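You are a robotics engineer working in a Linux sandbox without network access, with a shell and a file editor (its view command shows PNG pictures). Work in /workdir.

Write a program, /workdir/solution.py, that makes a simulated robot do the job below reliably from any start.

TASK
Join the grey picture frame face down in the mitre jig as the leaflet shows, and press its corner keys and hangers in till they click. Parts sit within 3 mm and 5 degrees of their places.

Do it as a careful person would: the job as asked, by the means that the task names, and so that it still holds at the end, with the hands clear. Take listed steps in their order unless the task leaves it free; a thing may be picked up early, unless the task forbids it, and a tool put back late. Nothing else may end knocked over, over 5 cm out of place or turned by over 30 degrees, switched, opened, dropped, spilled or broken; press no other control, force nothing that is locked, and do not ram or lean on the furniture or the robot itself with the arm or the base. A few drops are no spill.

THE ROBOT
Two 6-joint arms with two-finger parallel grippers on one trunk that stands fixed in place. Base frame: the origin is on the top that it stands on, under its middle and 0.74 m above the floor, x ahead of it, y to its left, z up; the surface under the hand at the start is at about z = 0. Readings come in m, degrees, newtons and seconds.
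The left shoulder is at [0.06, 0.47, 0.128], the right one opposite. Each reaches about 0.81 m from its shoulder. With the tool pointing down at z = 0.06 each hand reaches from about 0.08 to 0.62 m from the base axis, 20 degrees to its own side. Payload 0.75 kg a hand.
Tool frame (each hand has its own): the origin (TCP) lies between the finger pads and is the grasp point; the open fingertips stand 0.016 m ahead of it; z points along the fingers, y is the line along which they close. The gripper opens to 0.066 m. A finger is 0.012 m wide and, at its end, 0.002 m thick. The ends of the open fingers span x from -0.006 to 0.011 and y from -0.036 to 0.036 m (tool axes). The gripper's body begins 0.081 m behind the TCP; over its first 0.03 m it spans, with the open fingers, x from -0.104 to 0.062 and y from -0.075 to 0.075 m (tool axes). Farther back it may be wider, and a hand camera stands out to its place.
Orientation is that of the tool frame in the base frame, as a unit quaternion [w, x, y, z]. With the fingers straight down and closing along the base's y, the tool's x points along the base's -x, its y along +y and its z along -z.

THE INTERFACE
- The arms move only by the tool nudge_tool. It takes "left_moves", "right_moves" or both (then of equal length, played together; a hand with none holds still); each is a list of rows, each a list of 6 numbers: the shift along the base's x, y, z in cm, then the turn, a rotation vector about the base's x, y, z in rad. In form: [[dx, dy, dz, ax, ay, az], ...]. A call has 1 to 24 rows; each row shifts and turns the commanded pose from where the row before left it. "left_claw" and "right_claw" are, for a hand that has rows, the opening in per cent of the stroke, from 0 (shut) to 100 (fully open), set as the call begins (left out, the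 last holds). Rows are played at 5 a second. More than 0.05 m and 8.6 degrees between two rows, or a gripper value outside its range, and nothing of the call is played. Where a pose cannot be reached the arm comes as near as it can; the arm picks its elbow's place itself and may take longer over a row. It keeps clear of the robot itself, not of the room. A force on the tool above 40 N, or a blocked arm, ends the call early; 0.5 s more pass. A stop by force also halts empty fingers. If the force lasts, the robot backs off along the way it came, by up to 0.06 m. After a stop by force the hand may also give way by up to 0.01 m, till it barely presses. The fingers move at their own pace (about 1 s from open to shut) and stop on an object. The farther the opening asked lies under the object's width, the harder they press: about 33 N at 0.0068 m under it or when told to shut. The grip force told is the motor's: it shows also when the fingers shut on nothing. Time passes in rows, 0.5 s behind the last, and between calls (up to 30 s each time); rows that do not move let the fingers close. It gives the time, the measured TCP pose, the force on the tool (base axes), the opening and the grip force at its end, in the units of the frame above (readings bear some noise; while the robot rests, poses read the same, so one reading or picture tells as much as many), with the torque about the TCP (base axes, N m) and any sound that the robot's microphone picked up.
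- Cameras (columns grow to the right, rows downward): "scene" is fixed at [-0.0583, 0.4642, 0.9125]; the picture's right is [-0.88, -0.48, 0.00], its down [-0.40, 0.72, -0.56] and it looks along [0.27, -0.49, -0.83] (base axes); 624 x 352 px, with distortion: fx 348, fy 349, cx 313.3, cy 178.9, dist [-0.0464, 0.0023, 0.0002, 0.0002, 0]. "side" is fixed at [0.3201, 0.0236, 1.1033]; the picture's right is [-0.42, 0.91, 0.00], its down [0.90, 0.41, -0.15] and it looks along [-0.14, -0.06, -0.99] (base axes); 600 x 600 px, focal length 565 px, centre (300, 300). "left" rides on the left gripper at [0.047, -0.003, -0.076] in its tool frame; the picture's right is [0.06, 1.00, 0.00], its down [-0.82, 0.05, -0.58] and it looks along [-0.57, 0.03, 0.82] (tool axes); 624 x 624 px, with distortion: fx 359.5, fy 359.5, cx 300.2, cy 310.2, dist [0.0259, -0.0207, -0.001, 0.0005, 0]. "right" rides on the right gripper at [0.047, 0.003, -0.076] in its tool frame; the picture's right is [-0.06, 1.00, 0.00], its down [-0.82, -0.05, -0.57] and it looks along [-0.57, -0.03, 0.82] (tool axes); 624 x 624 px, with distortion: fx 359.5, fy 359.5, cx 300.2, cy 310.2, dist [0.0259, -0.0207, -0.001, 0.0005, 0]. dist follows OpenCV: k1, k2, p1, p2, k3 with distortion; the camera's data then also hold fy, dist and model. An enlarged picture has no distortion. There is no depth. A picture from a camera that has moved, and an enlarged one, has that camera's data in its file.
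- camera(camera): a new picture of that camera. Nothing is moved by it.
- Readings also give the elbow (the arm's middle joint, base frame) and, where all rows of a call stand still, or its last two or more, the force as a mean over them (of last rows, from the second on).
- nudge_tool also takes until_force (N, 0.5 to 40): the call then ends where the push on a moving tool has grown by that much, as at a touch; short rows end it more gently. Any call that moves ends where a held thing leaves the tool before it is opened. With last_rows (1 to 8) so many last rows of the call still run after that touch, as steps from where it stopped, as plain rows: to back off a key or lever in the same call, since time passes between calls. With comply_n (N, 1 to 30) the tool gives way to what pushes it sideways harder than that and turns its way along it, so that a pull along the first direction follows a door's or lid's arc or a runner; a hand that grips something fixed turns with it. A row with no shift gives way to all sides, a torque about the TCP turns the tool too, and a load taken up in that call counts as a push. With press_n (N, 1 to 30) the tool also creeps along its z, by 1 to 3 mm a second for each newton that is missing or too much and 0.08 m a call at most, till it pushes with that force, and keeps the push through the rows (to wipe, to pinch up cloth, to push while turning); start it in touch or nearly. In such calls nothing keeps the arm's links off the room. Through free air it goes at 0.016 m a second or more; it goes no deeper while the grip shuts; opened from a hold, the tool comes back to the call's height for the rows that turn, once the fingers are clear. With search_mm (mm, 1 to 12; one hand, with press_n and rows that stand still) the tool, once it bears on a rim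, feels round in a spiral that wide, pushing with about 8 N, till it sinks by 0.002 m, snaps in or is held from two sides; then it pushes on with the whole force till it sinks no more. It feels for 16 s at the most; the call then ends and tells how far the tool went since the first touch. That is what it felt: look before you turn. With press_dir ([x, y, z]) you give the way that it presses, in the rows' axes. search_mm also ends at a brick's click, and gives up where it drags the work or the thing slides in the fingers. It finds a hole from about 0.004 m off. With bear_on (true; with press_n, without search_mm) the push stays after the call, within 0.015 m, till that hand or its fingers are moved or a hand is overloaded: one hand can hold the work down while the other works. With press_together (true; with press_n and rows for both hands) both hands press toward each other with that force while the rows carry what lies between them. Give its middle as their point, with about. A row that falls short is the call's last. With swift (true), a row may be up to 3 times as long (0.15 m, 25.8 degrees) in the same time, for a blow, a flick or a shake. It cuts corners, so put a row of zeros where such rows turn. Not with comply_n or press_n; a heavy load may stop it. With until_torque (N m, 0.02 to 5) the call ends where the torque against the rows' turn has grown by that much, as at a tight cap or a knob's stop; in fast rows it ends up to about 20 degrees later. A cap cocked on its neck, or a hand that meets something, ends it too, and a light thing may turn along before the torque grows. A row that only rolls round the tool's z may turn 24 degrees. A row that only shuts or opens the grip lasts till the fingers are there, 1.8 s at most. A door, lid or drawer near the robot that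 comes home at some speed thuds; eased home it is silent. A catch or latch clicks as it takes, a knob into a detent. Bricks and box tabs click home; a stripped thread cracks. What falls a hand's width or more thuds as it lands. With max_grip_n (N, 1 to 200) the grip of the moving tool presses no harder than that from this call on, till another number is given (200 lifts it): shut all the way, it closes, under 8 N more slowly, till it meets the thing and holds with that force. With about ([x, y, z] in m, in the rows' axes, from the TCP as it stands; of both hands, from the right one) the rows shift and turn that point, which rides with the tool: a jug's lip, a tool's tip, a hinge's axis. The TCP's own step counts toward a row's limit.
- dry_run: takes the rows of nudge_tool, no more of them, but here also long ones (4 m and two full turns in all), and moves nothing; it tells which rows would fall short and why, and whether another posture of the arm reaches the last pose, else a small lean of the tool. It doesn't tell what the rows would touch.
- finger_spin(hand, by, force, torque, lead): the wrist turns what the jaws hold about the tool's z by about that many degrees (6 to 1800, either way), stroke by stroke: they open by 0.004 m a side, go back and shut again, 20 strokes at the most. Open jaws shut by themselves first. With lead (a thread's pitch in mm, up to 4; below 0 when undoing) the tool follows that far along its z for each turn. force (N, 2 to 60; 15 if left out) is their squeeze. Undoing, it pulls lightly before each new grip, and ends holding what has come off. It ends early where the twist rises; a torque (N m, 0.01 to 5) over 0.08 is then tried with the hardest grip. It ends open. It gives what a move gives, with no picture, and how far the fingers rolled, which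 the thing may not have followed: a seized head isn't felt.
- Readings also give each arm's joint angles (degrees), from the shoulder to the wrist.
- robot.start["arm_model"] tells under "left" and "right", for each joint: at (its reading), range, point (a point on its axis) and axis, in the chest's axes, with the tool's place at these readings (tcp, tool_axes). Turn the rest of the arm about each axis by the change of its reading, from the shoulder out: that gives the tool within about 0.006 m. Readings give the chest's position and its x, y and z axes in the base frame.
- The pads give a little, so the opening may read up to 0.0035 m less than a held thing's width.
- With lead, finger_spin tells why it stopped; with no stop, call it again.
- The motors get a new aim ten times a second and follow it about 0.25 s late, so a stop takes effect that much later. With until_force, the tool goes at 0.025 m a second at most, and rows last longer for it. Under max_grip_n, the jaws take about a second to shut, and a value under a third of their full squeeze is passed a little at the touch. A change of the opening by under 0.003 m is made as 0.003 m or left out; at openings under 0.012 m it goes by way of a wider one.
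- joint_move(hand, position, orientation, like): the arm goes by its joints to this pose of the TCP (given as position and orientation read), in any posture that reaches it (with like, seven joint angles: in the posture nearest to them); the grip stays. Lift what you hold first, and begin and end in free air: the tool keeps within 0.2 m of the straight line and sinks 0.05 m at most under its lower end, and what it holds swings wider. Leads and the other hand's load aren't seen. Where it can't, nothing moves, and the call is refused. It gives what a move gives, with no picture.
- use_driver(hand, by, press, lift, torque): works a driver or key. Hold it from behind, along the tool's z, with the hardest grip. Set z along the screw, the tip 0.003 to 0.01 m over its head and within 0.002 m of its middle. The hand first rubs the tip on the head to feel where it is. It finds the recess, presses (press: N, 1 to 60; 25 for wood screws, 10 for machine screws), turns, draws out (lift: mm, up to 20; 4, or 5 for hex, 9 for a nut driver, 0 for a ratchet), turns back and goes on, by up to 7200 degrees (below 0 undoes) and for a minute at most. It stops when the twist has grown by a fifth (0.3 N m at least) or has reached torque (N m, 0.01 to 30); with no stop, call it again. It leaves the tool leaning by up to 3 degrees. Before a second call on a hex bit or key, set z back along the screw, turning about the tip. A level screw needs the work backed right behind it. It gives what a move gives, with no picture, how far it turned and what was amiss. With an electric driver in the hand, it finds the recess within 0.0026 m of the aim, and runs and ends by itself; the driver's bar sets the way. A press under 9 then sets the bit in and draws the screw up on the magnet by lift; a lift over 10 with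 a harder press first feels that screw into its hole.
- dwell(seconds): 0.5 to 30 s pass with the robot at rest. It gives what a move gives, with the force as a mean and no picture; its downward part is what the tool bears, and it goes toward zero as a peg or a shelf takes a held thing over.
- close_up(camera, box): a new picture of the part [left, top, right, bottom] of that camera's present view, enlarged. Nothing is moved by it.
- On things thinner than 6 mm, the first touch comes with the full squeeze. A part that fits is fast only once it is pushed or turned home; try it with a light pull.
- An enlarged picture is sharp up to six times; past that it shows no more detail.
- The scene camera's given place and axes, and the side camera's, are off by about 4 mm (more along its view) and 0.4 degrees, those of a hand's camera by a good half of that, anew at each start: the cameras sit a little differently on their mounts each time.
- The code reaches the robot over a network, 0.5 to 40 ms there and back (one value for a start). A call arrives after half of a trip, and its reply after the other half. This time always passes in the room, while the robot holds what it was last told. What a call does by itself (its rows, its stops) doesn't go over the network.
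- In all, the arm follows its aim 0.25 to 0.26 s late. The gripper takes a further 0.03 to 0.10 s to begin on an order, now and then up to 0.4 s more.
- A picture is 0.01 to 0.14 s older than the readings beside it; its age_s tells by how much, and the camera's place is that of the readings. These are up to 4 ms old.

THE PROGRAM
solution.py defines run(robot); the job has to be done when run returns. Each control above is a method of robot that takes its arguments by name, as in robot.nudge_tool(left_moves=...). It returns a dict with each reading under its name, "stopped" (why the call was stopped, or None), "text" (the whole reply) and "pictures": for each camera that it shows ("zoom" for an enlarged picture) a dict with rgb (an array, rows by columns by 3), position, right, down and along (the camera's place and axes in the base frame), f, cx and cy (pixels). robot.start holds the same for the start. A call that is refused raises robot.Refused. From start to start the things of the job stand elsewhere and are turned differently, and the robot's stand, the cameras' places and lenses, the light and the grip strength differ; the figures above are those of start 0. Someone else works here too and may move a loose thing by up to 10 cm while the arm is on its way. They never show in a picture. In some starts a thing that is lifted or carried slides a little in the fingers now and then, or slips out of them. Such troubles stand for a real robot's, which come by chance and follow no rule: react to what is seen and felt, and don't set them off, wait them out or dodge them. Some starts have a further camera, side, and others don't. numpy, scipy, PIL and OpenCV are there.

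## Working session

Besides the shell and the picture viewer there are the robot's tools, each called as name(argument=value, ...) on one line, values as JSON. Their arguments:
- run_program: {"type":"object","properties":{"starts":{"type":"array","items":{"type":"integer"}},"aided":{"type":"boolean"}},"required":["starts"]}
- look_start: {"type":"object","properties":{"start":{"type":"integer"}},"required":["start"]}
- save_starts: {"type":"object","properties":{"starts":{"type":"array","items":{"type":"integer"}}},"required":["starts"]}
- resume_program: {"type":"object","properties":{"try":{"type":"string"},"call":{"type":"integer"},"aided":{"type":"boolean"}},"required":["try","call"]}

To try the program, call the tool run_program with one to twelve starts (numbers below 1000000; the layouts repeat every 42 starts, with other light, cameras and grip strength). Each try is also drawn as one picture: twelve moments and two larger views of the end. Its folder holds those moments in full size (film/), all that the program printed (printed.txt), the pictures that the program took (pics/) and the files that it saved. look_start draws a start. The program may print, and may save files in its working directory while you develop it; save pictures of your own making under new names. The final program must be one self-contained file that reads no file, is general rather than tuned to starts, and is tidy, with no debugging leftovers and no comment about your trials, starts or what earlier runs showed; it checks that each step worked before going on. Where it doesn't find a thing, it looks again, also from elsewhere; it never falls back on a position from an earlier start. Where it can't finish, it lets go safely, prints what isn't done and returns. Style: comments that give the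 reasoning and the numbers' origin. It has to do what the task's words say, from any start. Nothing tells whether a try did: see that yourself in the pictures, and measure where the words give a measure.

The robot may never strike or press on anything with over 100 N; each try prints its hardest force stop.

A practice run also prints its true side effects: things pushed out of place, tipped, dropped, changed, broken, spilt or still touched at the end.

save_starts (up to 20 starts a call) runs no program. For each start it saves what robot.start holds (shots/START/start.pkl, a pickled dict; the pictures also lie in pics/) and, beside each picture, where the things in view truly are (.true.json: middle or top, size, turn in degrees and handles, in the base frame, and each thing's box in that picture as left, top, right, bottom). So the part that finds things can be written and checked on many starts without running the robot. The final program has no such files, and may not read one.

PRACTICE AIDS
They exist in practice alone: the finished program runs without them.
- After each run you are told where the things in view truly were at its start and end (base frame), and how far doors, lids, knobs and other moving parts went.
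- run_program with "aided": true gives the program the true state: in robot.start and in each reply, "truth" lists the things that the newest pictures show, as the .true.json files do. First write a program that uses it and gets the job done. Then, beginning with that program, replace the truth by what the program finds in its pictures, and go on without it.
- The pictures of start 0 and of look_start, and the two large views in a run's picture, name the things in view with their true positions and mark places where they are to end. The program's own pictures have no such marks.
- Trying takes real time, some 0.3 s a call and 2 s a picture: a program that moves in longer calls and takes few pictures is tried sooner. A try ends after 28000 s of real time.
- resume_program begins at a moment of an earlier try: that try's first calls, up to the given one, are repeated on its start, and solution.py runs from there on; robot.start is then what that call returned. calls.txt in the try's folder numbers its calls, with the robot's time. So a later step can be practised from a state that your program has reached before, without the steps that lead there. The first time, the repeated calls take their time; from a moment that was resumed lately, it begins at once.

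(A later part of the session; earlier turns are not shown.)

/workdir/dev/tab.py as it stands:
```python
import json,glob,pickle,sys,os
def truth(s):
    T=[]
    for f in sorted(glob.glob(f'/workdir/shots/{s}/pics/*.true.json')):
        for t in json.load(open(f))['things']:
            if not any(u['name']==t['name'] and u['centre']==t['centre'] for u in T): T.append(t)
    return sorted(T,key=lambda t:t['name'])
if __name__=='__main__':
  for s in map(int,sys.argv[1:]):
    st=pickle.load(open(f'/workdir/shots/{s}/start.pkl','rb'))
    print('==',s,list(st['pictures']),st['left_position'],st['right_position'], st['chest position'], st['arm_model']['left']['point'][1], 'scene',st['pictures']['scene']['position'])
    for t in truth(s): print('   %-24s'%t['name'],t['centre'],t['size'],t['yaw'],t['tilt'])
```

```bash
cd /workdir; cat > dev/sheet.py <<'E'
import pickle,sys,numpy as np,cv2
cam=sys.argv[1]; out=sys.argv[2]; ss=list(map(int,sys.argv[3:]))
ims=[]
for s in ss:
    st=pickle.load(open(f'/workdir/shots/{s}/start.pkl','rb'))
    p=st['pictures'].get(cam)
    im=np.ascontiguousarray(p['rgb'][:,:,::-1]) if p else np.zeros((600,600,3),np.uint8)
    im=im.copy(); cv2.putText(im,str(s),(5,25),0,0.8,(0,255,255),2); ims.append(im)
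H=max(i.shape[0] for i in ims);W=max(i.shape[1] for i in ims)
ims=[cv2.copyMakeBorder(i,0,H-i.shape[0],0,W-i.shape[1],0) for i in ims]
n=3
while len(ims)%n: ims.append(ims[0]*0)
cv2.imwrite(out,np.vstack([np.hstack(ims[i:i+n]) for i in range(0,len(ims),n)]))
E
python3 dev/sheet.py side dev/s1.png 2 3 4 5 6 7; python3 dev/sheet.py scene dev/s2.png 1 2 3 4 5 6 7 8 9 10 11 12
python3 - <<'E'
import pickle,sys
sys.path.insert(0,'dev')
from tab import truth
for s in range(60):
    st=pickle.load(open(f'/workdir/shots/{s}/start.pkl','rb'))
    T=truth(s)
    g=lambda n:[(t['centre'][:2],t['yaw']) for t in T if t['name']==n]
    known=['bridge hanger','corner key','fittings board','joining leaflet','mitre jig','moulding board']
    print(s,len(st['pictures']),g('mitre jig'),g('fittings board'),g('moulding board'),g('joining leaflet'),len(g('corner key')),len(g('bridge hanger')),[t['name'] for t in T if t['name'] not in known and 'moulding' not in t['name']], sum('moulding' in t['name'] for t in T)-1)
E
```

```text
0 4 [([0.29, -0.03], -90.0)] [([0.31, -0.31], -90.0)] [([0.3, 0.276], -94.0)] [([0.585, -0.044], -90.0)] 4 2 ['lantern plinth'] 4
1 4 [([0.29, 0.07], -90.0)] [([0.31, -0.21], -90.0)] [([0.312, 0.397], -84.0)] [([0.563, 0.024], -87.0)] 4 2 ['lantern plinth'] 4
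2 4 [([0.29, 0.07], -90.0)] [([0.305, -0.201], -86.0)] [([0.32, 0.375], -90.0)] [([0.581, 0.072], -89.0)] 4 2 ['lantern plinth'] 4
3 4 [([0.29, -0.08], -90.0)] [([0.304, -0.372], -84.0)] [([0.295, 0.24], -79.0)] [([0.575, -0.08], -90.0)] 4 2 ['lantern plinth'] 4
4 4 [([0.29, -0.03], -90.0)] [([0.321, -0.302], -93.0)] [([0.289, 0.257], -90.0)] [([0.562, 0.052], -90.0)] 4 2 ['lantern plinth'] 4
5 4 [([0.29, -0.08], -90.0)] [([0.31, -0.36], -90.0)] [([0.325, 0.24], -89.0)] [([0.587, -0.098], -90.0)] 4 2 ['lantern plinth'] 4
6 4 [([0.29, -0.03], -90.0)] [([0.31, -0.31], -90.0)] [([0.309, 0.292], -97.0)] [([0.575, -0.03], -90.0)] 4 2 [] 4
7 4 [([0.29, -0.08], -90.0)] [([0.296, -0.364], -92.0)] [([0.315, 0.207], -90.0)] [([0.569, -0.034], -92.0)] 4 2 [] 4
8 4 [([0.29, -0.03], -90.0)] [([0.323, -0.312], -96.0)] [([0.296, 0.287], -96.0)] [([0.579, -0.052], -89.0)] 4 2 ['lantern plinth'] 4
9 4 [([0.29, -0.03], -90.0)] [([0.31, -0.31], -90.0)] [([0.3, 0.284], -90.0)] [([0.562, -0.064], -90.0)] 4 2 ['lantern plinth'] 4
10 4 [([0.29, -0.03], -90.0)] [([0.31, -0.31], -90.0)] [([0.292, 0.296], -100.0)] [([0.58, 0.035], -89.0)] 4 2 ['lantern plinth'] 4
11 4 [([0.29, -0.03], -90.0)] [([0.31, -0.31], -90.0)] [([0.298, 0.282], -82.0)] [([0.587, -0.031], -90.0)] 4 2 ['lantern plinth'] 4
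12 4 [([0.29, -0.03], -90.0)] [([0.31, -0.31], -90.0)] [([0.288, 0.289], -94.0)] [([0.568, -0.104], -87.0)] 4 2 [] 4
13 4 [([0.29, -0.03], -90.0)] [([0.31, -0.325], -90.0)] [([0.312, 0.323], -98.0)] [([0.539, -0.06], -90.0)] 4 2 ['lantern plinth'] 4
14 4 [([0.29, -0.08], -90.0)] [([0.307, -0.351], -94.0)] [([0.299, 0.238], -105.0)] [([0.574, -0.112], -90.0)] 4 2 [] 4
15 4 [([0.29, -0.08], -90.0)] [([0.31, -0.36], -90.0)] [([0.291, 0.244], -82.0)] [([0.563, -0.057], -91.0)] 4 2 [] 4
16 4 [([0.29, -0.03], -90.0)] [([0.308, -0.328], -96.0)] [([0.321, 0.313], -91.0)] [([0.547, -0.056], -90.0)] 4 2 [] 4
17 4 [([0.29, -0.03], -90.0)] [([0.31, -0.31], -90.0)] [([0.299, 0.303], -99.0)] [([0.572, -0.053], -89.0)] 4 2 [] 4
18 4 [([0.29, -0.03], -90.0)] [([0.31, -0.31], -90.0)] [([0.292, 0.281], -100.0)] [([0.576, -0.022], -93.0)] 4 2 ['lantern plinth'] 4
19 4 [([0.29, -0.03], -90.0)] [([0.311, -0.32], -89.0)] [([0.303, 0.289], -98.0)] [([0.568, -0.041], -91.0)] 4 2 [] 4
20 4 [([0.29, -0.03], -90.0)] [([0.31, -0.31], -90.0)] [([0.281, 0.275], -88.0)] [([0.578, -0.012], -89.0)] 4 2 [] 4
21 4 [([0.29, -0.03], -90.0)] [([0.31, -0.31], -90.0)] [([0.288, 0.259], -89.0)] [([0.562, -0.066], -88.0)] 4 2 [] 4
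22 4 [([0.29, -0.03], -90.0)] [([0.31, -0.31], -90.0)] [([0.314, 0.262], -89.0)] [([0.576, -0.041], -93.0)] 4 2 [] 4
23 4 [([0.29, -0.03], -90.0)] [([0.303, -0.307], -93.0)] [([0.291, 0.266], -93.0)] [([0.58, -0.011], -91.0)] 4 2 ['lantern plinth'] 4
24 4 [([0.29, -0.03], -90.0)] [([0.307, -0.312], -87.0)] [([0.311, 0.292], -94.0)] [([0.574, -0.038], -90.0)] 4 2 [] 4
25 4 [([0.29, -0.03], -90.0)] [([0.325, -0.308], -91.0)] [([0.304, 0.292], -99.0)] [([0.575, -0.03], -90.0)] 4 2 ['lantern plinth'] 4
26 4 [([0.29, -0.03], -90.0)] [([0.31, -0.31], -90.0)] [([0.313, 0.277], -91.0)] [([0.586, -0.025], -91.0)] 4 2 [] 4
27 4 [([0.29, -0.03], -90.0)] [([0.31, -0.31], -90.0)] [([0.284, 0.273], -96.0)] [([0.554, 0.077], -90.0)] 4 2 [] 4
28 4 [([0.29, -0.03], -90.0)] [([0.312, -0.319], -85.0)] [([0.315, 0.264], -91.0)] [([0.576, -0.026], -90.0)] 4 2 [] 4
29 4 [([0.29, -0.03], -90.0)] [([0.322, -0.309], -96.0)] [([0.287, 0.271], -89.0)] [([0.58, -0.116], -92.0)] 4 2 [] 4
30 4 [([0.29, -0.03], -90.0)] [([0.31, -0.308], -86.0)] [([0.286, 0.281], -95.0)] [([0.578, -0.049], -89.0)] 4 2 ['lantern plinth'] 4
31 4 [([0.29, -0.03], -90.0)] [([0.321, -0.3], -86.0)] [([0.299, 0.266], -88.0)] [([0.565, -0.062], -90.0)] 4 2 ['lantern plinth'] 4
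32 4 [([0.29, 0.07], -90.0)] [([0.31, -0.21], -90.0)] [([0.311, 0.374], -92.0)] [([0.58, 0.062], -91.0)] 4 2 [] 4
33 4 [([0.29, -0.03], -90.0)] [([0.31, -0.31], -90.0)] [([0.3, 0.273], -83.0)] [([0.577, -0.05], -91.0)] 4 2 [] 4
34 4 [([0.29, 0.07], -90.0)] [([0.318, -0.197], -93.0)] [([0.297, 0.364], -93.0)] [([0.575, 0.07], -90.0)] 4 2 ['lantern plinth'] 4
35 4 [([0.29, -0.03], -90.0)] [([0.31, -0.31], -90.0)] [([0.307, 0.279], -87.0)] [([0.575, -0.03], -90.0)] 4 2 [] 4
36 4 [([0.29, -0.03], -90.0)] [([0.31, -0.31], -90.0)] [([0.324, 0.274], -89.0)] [([0.585, -0.055], -90.0)] 4 2 ['lantern plinth'] 4
37 4 [([0.29, -0.03], -90.0)] [([0.302, -0.324], -93.0)] [([0.295, 0.288], -102.0)] [([0.56, -0.094], -89.0)] 4 2 ['lantern plinth'] 4
38 4 [([0.29, -0.03], -90.0)] [([0.31, -0.31], -90.0)] [([0.301, 0.272], -84.0)] [([0.573, -0.074], -94.0)] 4 2 ['lantern plinth'] 4
39 4 [([0.29, 0.07], -90.0)] [([0.31, -0.21], -90.0)] [([0.306, 0.386], -97.0)] [([0.573, 0.095], -91.0)] 4 2 ['lantern plinth'] 4
40 4 [([0.29, 0.07], -90.0)] [([0.31, -0.21], -90.0)] [([0.31, 0.382], -91.0)] [([0.58, 0.124], -89.0)] 4 2 ['lantern plinth'] 4
41 4 [([0.29, -0.03], -90.0)] [([0.324, -0.303], -95.0)] [([0.308, 0.266], -94.0)] [([0.578, -0.029], -90.0)] 4 2 [] 4
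42 4 [([0.29, -0.03], -90.0)] [([0.31, -0.31], -90.0)] [([0.3, 0.276], -94.0)] [([0.585, -0.044], -90.0)] 4 2 [] 4
43 4 [([0.29, 0.07], -90.0)] [([0.31, -0.21], -90.0)] [([0.312, 0.397], -84.0)] [([0.563, 0.024], -87.0)] 4 2 ['lantern plinth'] 4
44 4 [([0.29, 0.07], -90.0)] [([0.305, -0.201], -86.0)] [([0.32, 0.375], -90.0)] [([0.581, 0.072], -89.0)] 4 2 ['lantern plinth'] 4
45 4 [([0.29, -0.08], -90.0)] [([0.304, -0.372], -84.0)] [([0.295, 0.24], -79.0)] [([0.575, -0.08], -90.0)] 4 2 ['lantern plinth'] 4
46 4 [([0.29, -0.03], -90.0)] [([0.321, -0.302], -93.0)] [([0.289, 0.257], -90.0)] [([0.562, 0.052], -90.0)] 4 2 ['lantern plinth'] 4
47 4 [([0.29, -0.08], -90.0)] [([0.31, -0.36], -90.0)] [([0.324, 0.24], -89.0)] [([0.587, -0.098], -90.0)] 4 2 ['lantern plinth'] 4
48 4 [([0.29, -0.03], -90.0)] [([0.31, -0.31], -90.0)] [([0.309, 0.292], -97.0)] [([0.575, -0.03], -90.0)] 4 2 [] 4
49 4 [([0.29, -0.08], -90.0)] [([0.296, -0.364], -92.0)] [([0.315, 0.206], -90.0)] [([0.569, -0.034], -92.0)] 4 2 [] 4
50 4 [([0.29, -0.03], -90.0)] [([0.323, -0.312], -96.0)] [([0.296, 0.287], -96.0)] [([0.579, -0.051], -89.0)] 4 2 ['lantern plinth'] 4
51 4 [([0.29, -0.03], -90.0)] [([0.31, -0.31], -90.0)] [([0.3, 0.284], -90.0)] [([0.562, -0.064], -90.0)] 4 2 [] 4
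52 4 [([0.29, -0.03], -90.0)] [([0.31, -0.31], -90.0)] [([0.292, 0.296], -100.0)] [([0.58, 0.035], -89.0)] 4 2 ['lantern plinth'] 4
53 4 [([0.29, -0.03], -90.0)] [([0.31, -0.31], -90.0)] [([0.298, 0.282], -82.0)] [([0.587, -0.031], -90.0)] 4 2 ['lantern plinth'] 4
54 4 [([0.29, -0.03], -90.0)] [([0.31, -0.31], -90.0)] [([0.288, 0.289], -94.0)] [([0.568, -0.104], -87.0)] 4 2 [] 4
55 4 [([0.29, -0.03], -90.0)] [([0.31, -0.325], -90.0)] [([0.312, 0.323], -98.0)] [([0.539, -0.06], -90.0)] 4 2 [] 4
56 4 [([0.29, -0.08], -90.0)] [([0.307, -0.351], -94.0)] [([0.299, 0.238], -105.0)] [([0.574, -0.113], -90.0)] 4 2 ['lantern plinth'] 4
57 4 [([0.29, -0.08], -90.0)] [([0.31, -0.36], -90.0)] [([0.291, 0.244], -82.0)] [([0.563, -0.057], -91.0)] 4 2 ['lantern plinth'] 4
58 4 [([0.29, -0.03], -90.0)] [([0.308, -0.328], -96.0)] [([0.321, 0.313], -91.0)] [([0.546, -0.056], -90.0)] 4 2 ['lantern plinth'] 4
59 4 [([0.29, -0.03], -90.0)] [([0.31, -0.31], -90.0)] [([0.299, 0.303], -99.0)] [([0.572, -0.053], -89.0)] 4 2 ['lantern plinth'] 4
```

View /workdir/dev/s1.png

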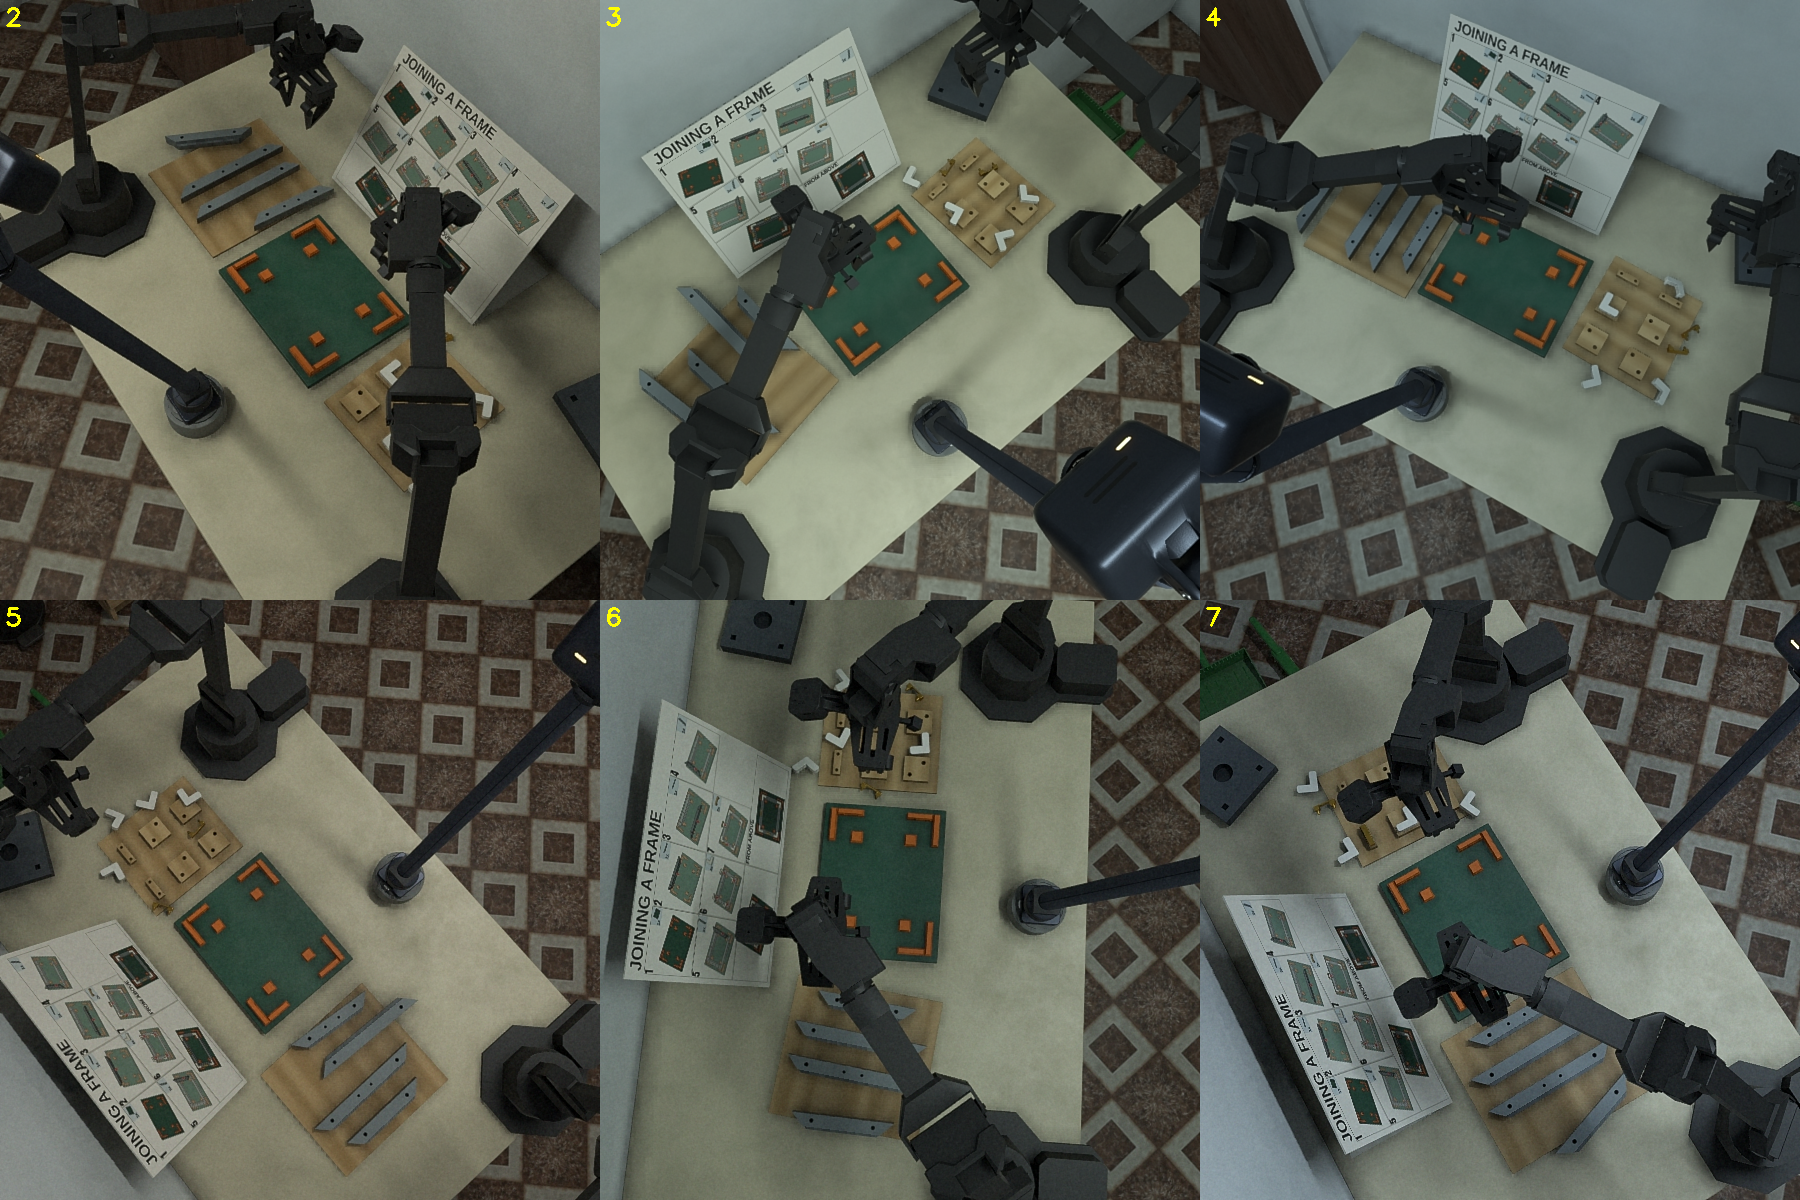

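View /workdir/dev/s2.png

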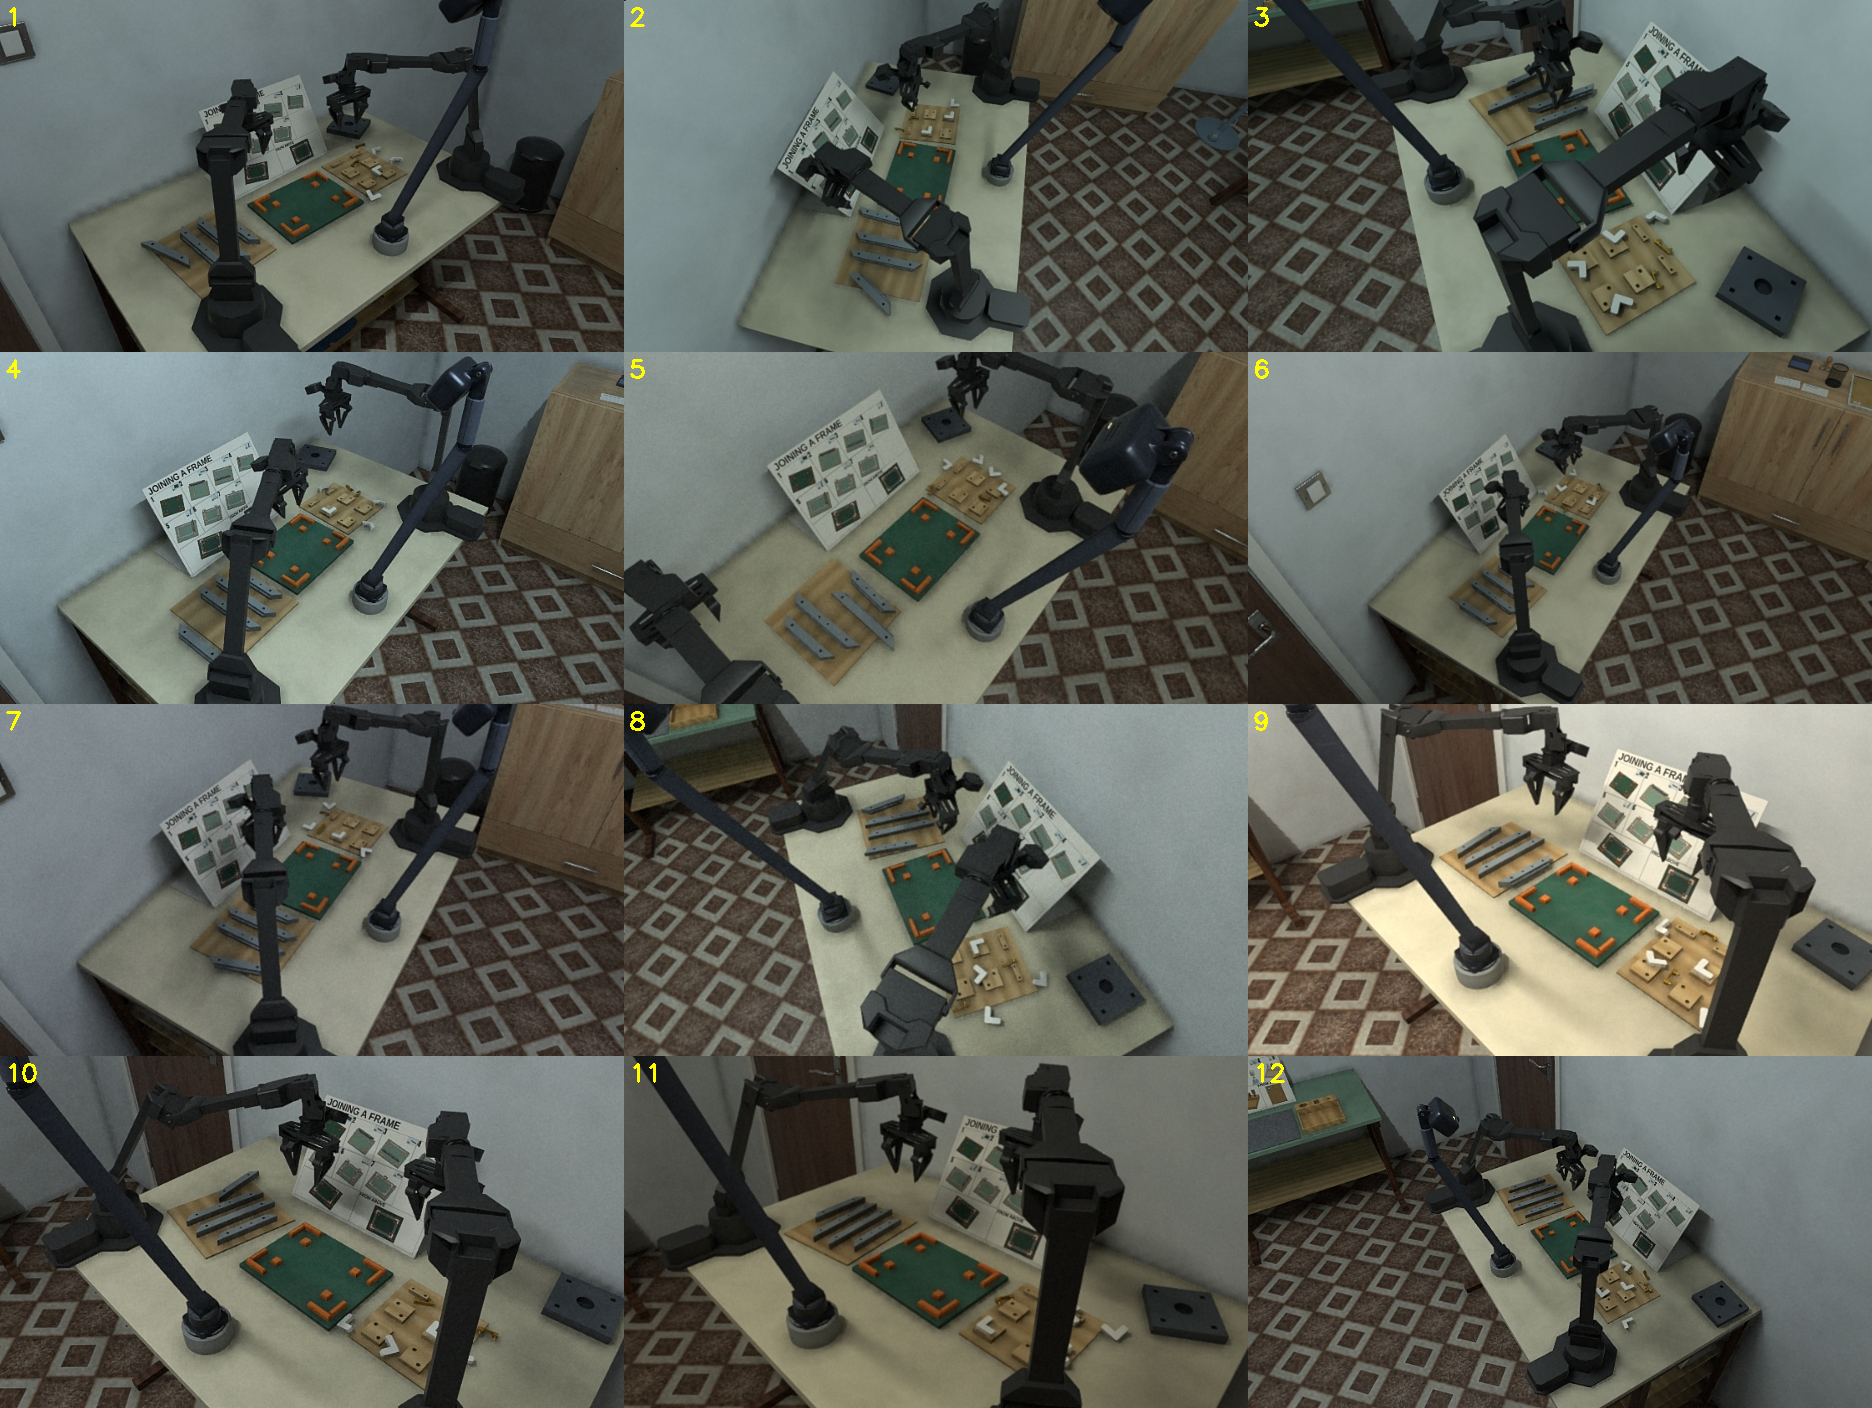

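```bash
cd /workdir; cat > solution.py <<'E'
import numpy as np, pickle, os, sys
from scipy.spatial.transform import Rotation as Rot
def run(robot):
    print(os.getcwd(), sys.version, os.listdir('.'))
    r=robot.nudge_tool(left_moves=[[-2,4,1,0,0,0]]*6,right_moves=[[-2,-4,1,0,0,0]]*6)
    print(r['text']); print(r.keys(), r['pictures'].keys())
    r=robot.camera(camera='side'); print(r['text'])
    for box in ([170,80,410,250],[175,105,295,175],[290,100,410,170],[175,165,295,245],[290,160,410,240],[200,245,370,385],[355,240,500,385],[40,245,200,395]):
        r=robot.close_up(camera='side',box=box); print(r['text']); p=r['pictures']['zoom']; print({k:(v if k!='rgb' else v.shape) for k,v in p.items()})
E
```

```text
(no output)
```

run_program(starts=[1], aided=true)

```text
start 1: the program ran to its end; ended at 2 s after 10 calls; force stops 0; side effects: none; picture: runs/005_start1/film.png
truly, at the start (base frame, m): plain long moulding middle [0.315, 0.367, 0.016], turned 6.0 degrees; plain short moulding middle [0.361, 0.503, 0.016], turned -159.0 degrees; drilled long moulding middle [0.309, 0.427, 0.016], turned 6.0 degrees; drilled short moulding middle [0.321, 0.307, 0.016], turned 6.0 degrees; corner key middle [0.27, -0.334, 0.009], turned 106.0 degrees; corner key middle [0.181, -0.123, 0.012], turned -108.0 degrees; corner key middle [0.255, -0.227, 0.017], turned 180.0 degrees; corner key middle [0.36, -0.331, 0.009], turned 140.0 degrees; bridge hanger middle [0.349, -0.21, 0.011], turned 103.0 degrees; bridge hanger middle [0.427, -0.314, 0.007], turned 83.0 degrees; fittings board middle [0.31, -0.21, 0.009], turned -90.0 degrees; mitre jig middle [0.29, 0.07, 0.014], turned -90.0 degrees; moulding board middle [0.312, 0.397,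 0.003], turned -84.0 degrees; joining leaflet middle [0.563, 0.024, 0.133], turned -87.0 degrees; lantern plinth middle [0.564, -0.382, 0.012], turned -64.0 degrees
truly, at the end (base frame, m): plain long moulding middle [0.315, 0.367, 0.016], turned 6.0 degrees; plain short moulding middle [0.361, 0.503, 0.016], turned -159.0 degrees; drilled long moulding middle [0.309, 0.427, 0.016], turned 6.0 degrees; drilled short moulding middle [0.321, 0.307, 0.016], turned 6.0 degrees; corner key middle [0.27, -0.334, 0.009], turned 106.0 degrees; corner key middle [0.181, -0.123, 0.012], turned -108.0 degrees; corner key middle [0.255, -0.227, 0.017], turned 180.0 degrees; corner key middle [0.36, -0.331, 0.009], turned 140.0 degrees; bridge hanger middle [0.349, -0.21, 0.011], turned 103.0 degrees; bridge hanger middle [0.427, -0.314, 0.007], turned 83.0 degrees; moulding board middle [0.312, 0.397, 0.003], turned -84.0 degrees; fittings board middle [0.31, -0.21, 0.009], turned -90.0 degrees; lantern plinth middle [0.564, -0.382, 0.012], turned -64.0 degrees
t axes', 'truth', 'pictures']) dict_keys([])
taken
2.50 times; it has an f, cx and cy of its own
{'position': array([-0.1216,  0.0614,  1.4329]), 'right': array([-0.0747, -0.9972,  0.    ]), 'down': array([-0.9536,  0.0714, -0.2924]), 'along': array([ 0.2916, -0.0218, -0.9563]), 'f': 1825.5, 'cx': 325.0, 'cy': 637.5, 'age_s': 0.052, 'rgb': (600, 600, 3)}
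5.00 times; it has an f, cx and cy of its own
{'position': array([-0.1216,  0.0614,  1.4329]), 'right': array([-0.0747, -0.9972,  0.    ]), 'down': array([-0.9536,  0.0714, -0.2924]), 'along': array([ 0.2916, -0.0218, -0.9563]), 'f': 3651.1, 'cx': 625.0, 'cy': 1100.0, 'age_s': 0.025, 'rgb': (600, 600, 3)}
5.00 times; it has an f, cx and cy of its own
{'position': array([-0.1216,  0.0614,  1.4329]), 'right': array([-0.0747, -0.9972,  0.    ]), 'down': array([-0.9536,  0.0714, -0.2924]), 'along': array([ 0.2916, -0.0218, -0.9563]), 'f': 3651.1, 'cx': 50.0, 'cy': 1125.0, 'age_s': 0.022, 'rgb': (600, 600, 3)}
5.00 times; it has an f, cx and cy of its own
{'position': array([-0.1216,  0.0614,  1.4329]), 'right': array([-0.0747, -0.9972,  0.    ]), 'down': array([-0.9536,  0.0714, -0.2924]), 'along': array([ 0.2916, -0.0218, -0.9563]), 'f': 3651.1, 'cx': 625.0, 'cy': 775.0, 'age_s': 0.029, 'rgb': (600, 600, 3)}
5.00 times; it has an f, cx and cy of its own
{'position': array([-0.1216,  0.0614,  1.4329]), 'right': array([-0.0747, -0.9972,  0.    ]), 'down': array([-0.9536,  0.0714, -0.2924]), 'along': array([ 0.2916, -0.0218, -0.9563]), 'f': 3651.1, 'cx': 50.0, 'cy': 800.0, 'age_s': 0.025, 'rgb': (600, 600, 3)}
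3.53 times; it has an f, cx and cy of its own
{'position': array([-0.1216,  0.0614,  1.4329]), 'right': array([-0.0747, -0.9972,  0.    ]), 'down': array([-0.9536,  0.0714, -0.2924]), 'along': array([ 0.2916, -0.0218, -0.9563]), 'f': 2577.2, 'cx': 352.9, 'cy': 247.1, 'age_s': 0.032, 'rgb': (600, 600, 3)}
4.14 times; it has an f, cx and cy of its own
{'position': array([-0.1216,  0.0614,  1.4329]), 'right': array([-0.0747, -0.9972,  0.    ]), 'down': array([-0.9536,  0.0714, -0.2924]), 'along': array([ 0.2916, -0.0218, -0.9563]), 'f': 3021.6, 'cx': -227.6, 'cy': 248.3, 'age_s': 0.039, 'rgb': (600, 600, 3)}
3.75 times; it has an f, cx and cy of its own
{'position': array([-0.1216,  0.0614,  1.4329]), 'right': array([-0.0747, -0.9972,  0.    ]), 'down': array([-0.9536,  0.0714, -0.2924]), 'along': array([ 0.2916, -0.0218, -0.9563]), 'f': 2738.3, 'cx': 975.0, 'cy': 225.0, 'age_s': 0.035, 'rgb': (600, 600, 3)}
```

```bash
cd /workdir; ls -R runs/005_start1 | head -60; head -c 2500 runs/005_start1/printed.txt; cat runs/005_start1/calls.txt; cat > dev/mont.py <<'E'
import sys,cv2,numpy as np,os
out=sys.argv[1]; n=int(sys.argv[2]); fs=sys.argv[3:]
sc=float(os.environ.get('SC',1))
ims=[]
for f in fs:
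    im=cv2.imread(f)
    if sc!=1: im=cv2.resize(im,None,fx=sc,fy=sc,interpolation=cv2.INTER_AREA if sc<1 else cv2.INTER_CUBIC)
    g=float(os.environ.get('GAIN',1))
    if g!=1: im=np.clip(im*g,0,255).astype(np.uint8)
    cv2.putText(im,os.path.basename(f)[:-4],(5,18),0,0.55,(0,255,255),1); ims.append(im)
H=max(i.shape[0] for i in ims);W=max(i.shape[1] for i in ims)
ims=[cv2.copyMakeBorder(i,0,H-i.shape[0],0,W-i.shape[1],0) for i in ims]
while len(ims)%n: ims.append(ims[0]*0)
cv2.imwrite(out,np.vstack([np.hstack(ims[i:i+n]) for i in range(0,len(ims),n)]))
E
GAIN=1.4 python3 dev/mont.py dev/m.png 3 runs/005_start1/pics/*zoom*.png
```

```text
runs/005_start1:
calls.txt
film
film.png
pics
printed.txt
solution.py

runs/005_start1/film:
00_0s.png
01_0s.png
02_0s.png
03_0s.png
04_0s.png
05_0s.png
06_2s.png
07_2s.png
08_2s.png
09_2s.png
10_2s.png
11_2s.png

runs/005_start1/pics:
000_left.json
000_left.png
000_right.json
000_right.png
000_scene.json
000_scene.png
000_side.json
000_side.png
002_side.json
002_side.png
003_zoom.json
003_zoom.png
004_zoom.json
004_zoom.png
005_zoom.json
005_zoom.png
006_zoom.json
006_zoom.png
007_zoom.json
007_zoom.png
008_zoom.json
008_zoom.png
009_zoom.json
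009_zoom.png
010_zoom.json
010_zoom.png
/workdir/runs/005_start1 3.13.15 (main, Aug  5 2026, 12:25:43) [GCC 15.3.0] ['.link', 'solution.py', 'printed.txt', 'pics']
time_s: 1.8
left_position: [0.2514, 0.4413, 0.2783]
left_orientation: [-0.003, 0.002, 1.0, 0.0]
left_contact_force: [7.6, -1.4, 6.2]
left_ft_torque: [-0.1, -0.37, 0.02]
left_opening: 0.066
left_finger_force: 0.1
left_joint angles: [8.5, -30.2, 0.0, 108.5, 0.1, 102.0, 8.2]
left_elbow: [-0.0379, 0.4852, 0.4169]
right_position: [0.2096, -0.3737, 0.2807]
right_orientation: [-0.002, -0.001, 1.0, -0.001]
right_contact_force: [6.0, 4.1, 4.7]
right_ft_torque: [0.19, -0.33, -0.04]
right_opening: 0.066
right_finger_force: 0.1
right_joint angles: [32.7, -33.0, 0.0, 109.8, 0.0, 103.4, 32.6]
right_elbow: [-0.035, -0.531, 0.412]
left joints allow a turn about the tool's z of: [180.0, -160.0]
right joints allow a turn about the tool's z of: [140.0, -200.0]
chest position: [0.0, 0.0001, 0.128]
chest axes: [[1.0, 0.0, 0.0], [0.0, 1.0, 0.0], [0.0, 0.0, 1.0]]
dict_keys(['stopped', 'text', 'time_s', 'left_position', 'left_orientation', 'left_contact_force', 'left_ft_torque', 'left_opening', 'left_finger_force', 'left_joint angles', 'left_elbow', 'right_position', 'right_orientation', 'right_contact_force', 'right_ft_torque', 'right_opening', 'right_finger_force', 'right_joint angles', 'right_elbow', "left joints allow a turn about the tool's z of", "right joints allow a turn about the tool's z of", 'chest position', 'chest axes', 'truth', 'pictures']) dict_keys([])
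taken
2.50 times; it has an f, cx and cy of its own
{'position': array([-0.1216,  0.0614,  1.4329]), 'right': array([-0.0747, -0.9972,  0.    ]), 'down': array([-0.9536,  0.0714, -0.2924]), 'along': array([ 0.2916, -0.0218, -0.9563]), 'f': 1825.5, 'cx': 325.0, 'cy': 637.5, 'age_s': 0.052, 'rgb': (600, 600, 3)}
5.00 times; it has an f, cx and cy of its own
{'position': array([-0.1216,  0.0614,  1.4329]), 'right': array([-0.0747, -0.9972,  0.    ]), 'down': array([-0.9536,  0.0714, -0.2924]), 'along': array([ 0.2916, -0.0218, -0.9563]), 'f': 3651.1, 'cx': 625.0, 'cy': 1100.0, 'age_s': 0.025, 'rgb': (600, 600, 3)}
5.00 times; it has an f, cx and cy of its own
{'position': array([-0.1216,  0.0614,  1.4329]), 'right': array([-0.0747, -0.9972,  0.    ]), 'down': array([-0.9536,  0.0714, -0.2924]), 'along': array([ 0.2916, -0.0218, -0.9563]), 'f': 3651.1, 'cx': 50.0, 'cy': 1125.0, 'age_s': 0.022, 'rgb': (600, 600, 3)}
5.00 times; it has an f, cx and cy of its own
{'position': array([-0.1216,  0.0614,1 1.8 s nudge_tool
2 1.8 s camera
3 1.8 s close_up
4 1.9 s close_up
5 1.9 s close_up
6 1.9 s close_up
7 2.0 s close_up
8 2.0 s close_up
9 2.0 s close_up
10 2.1 s close_up
```

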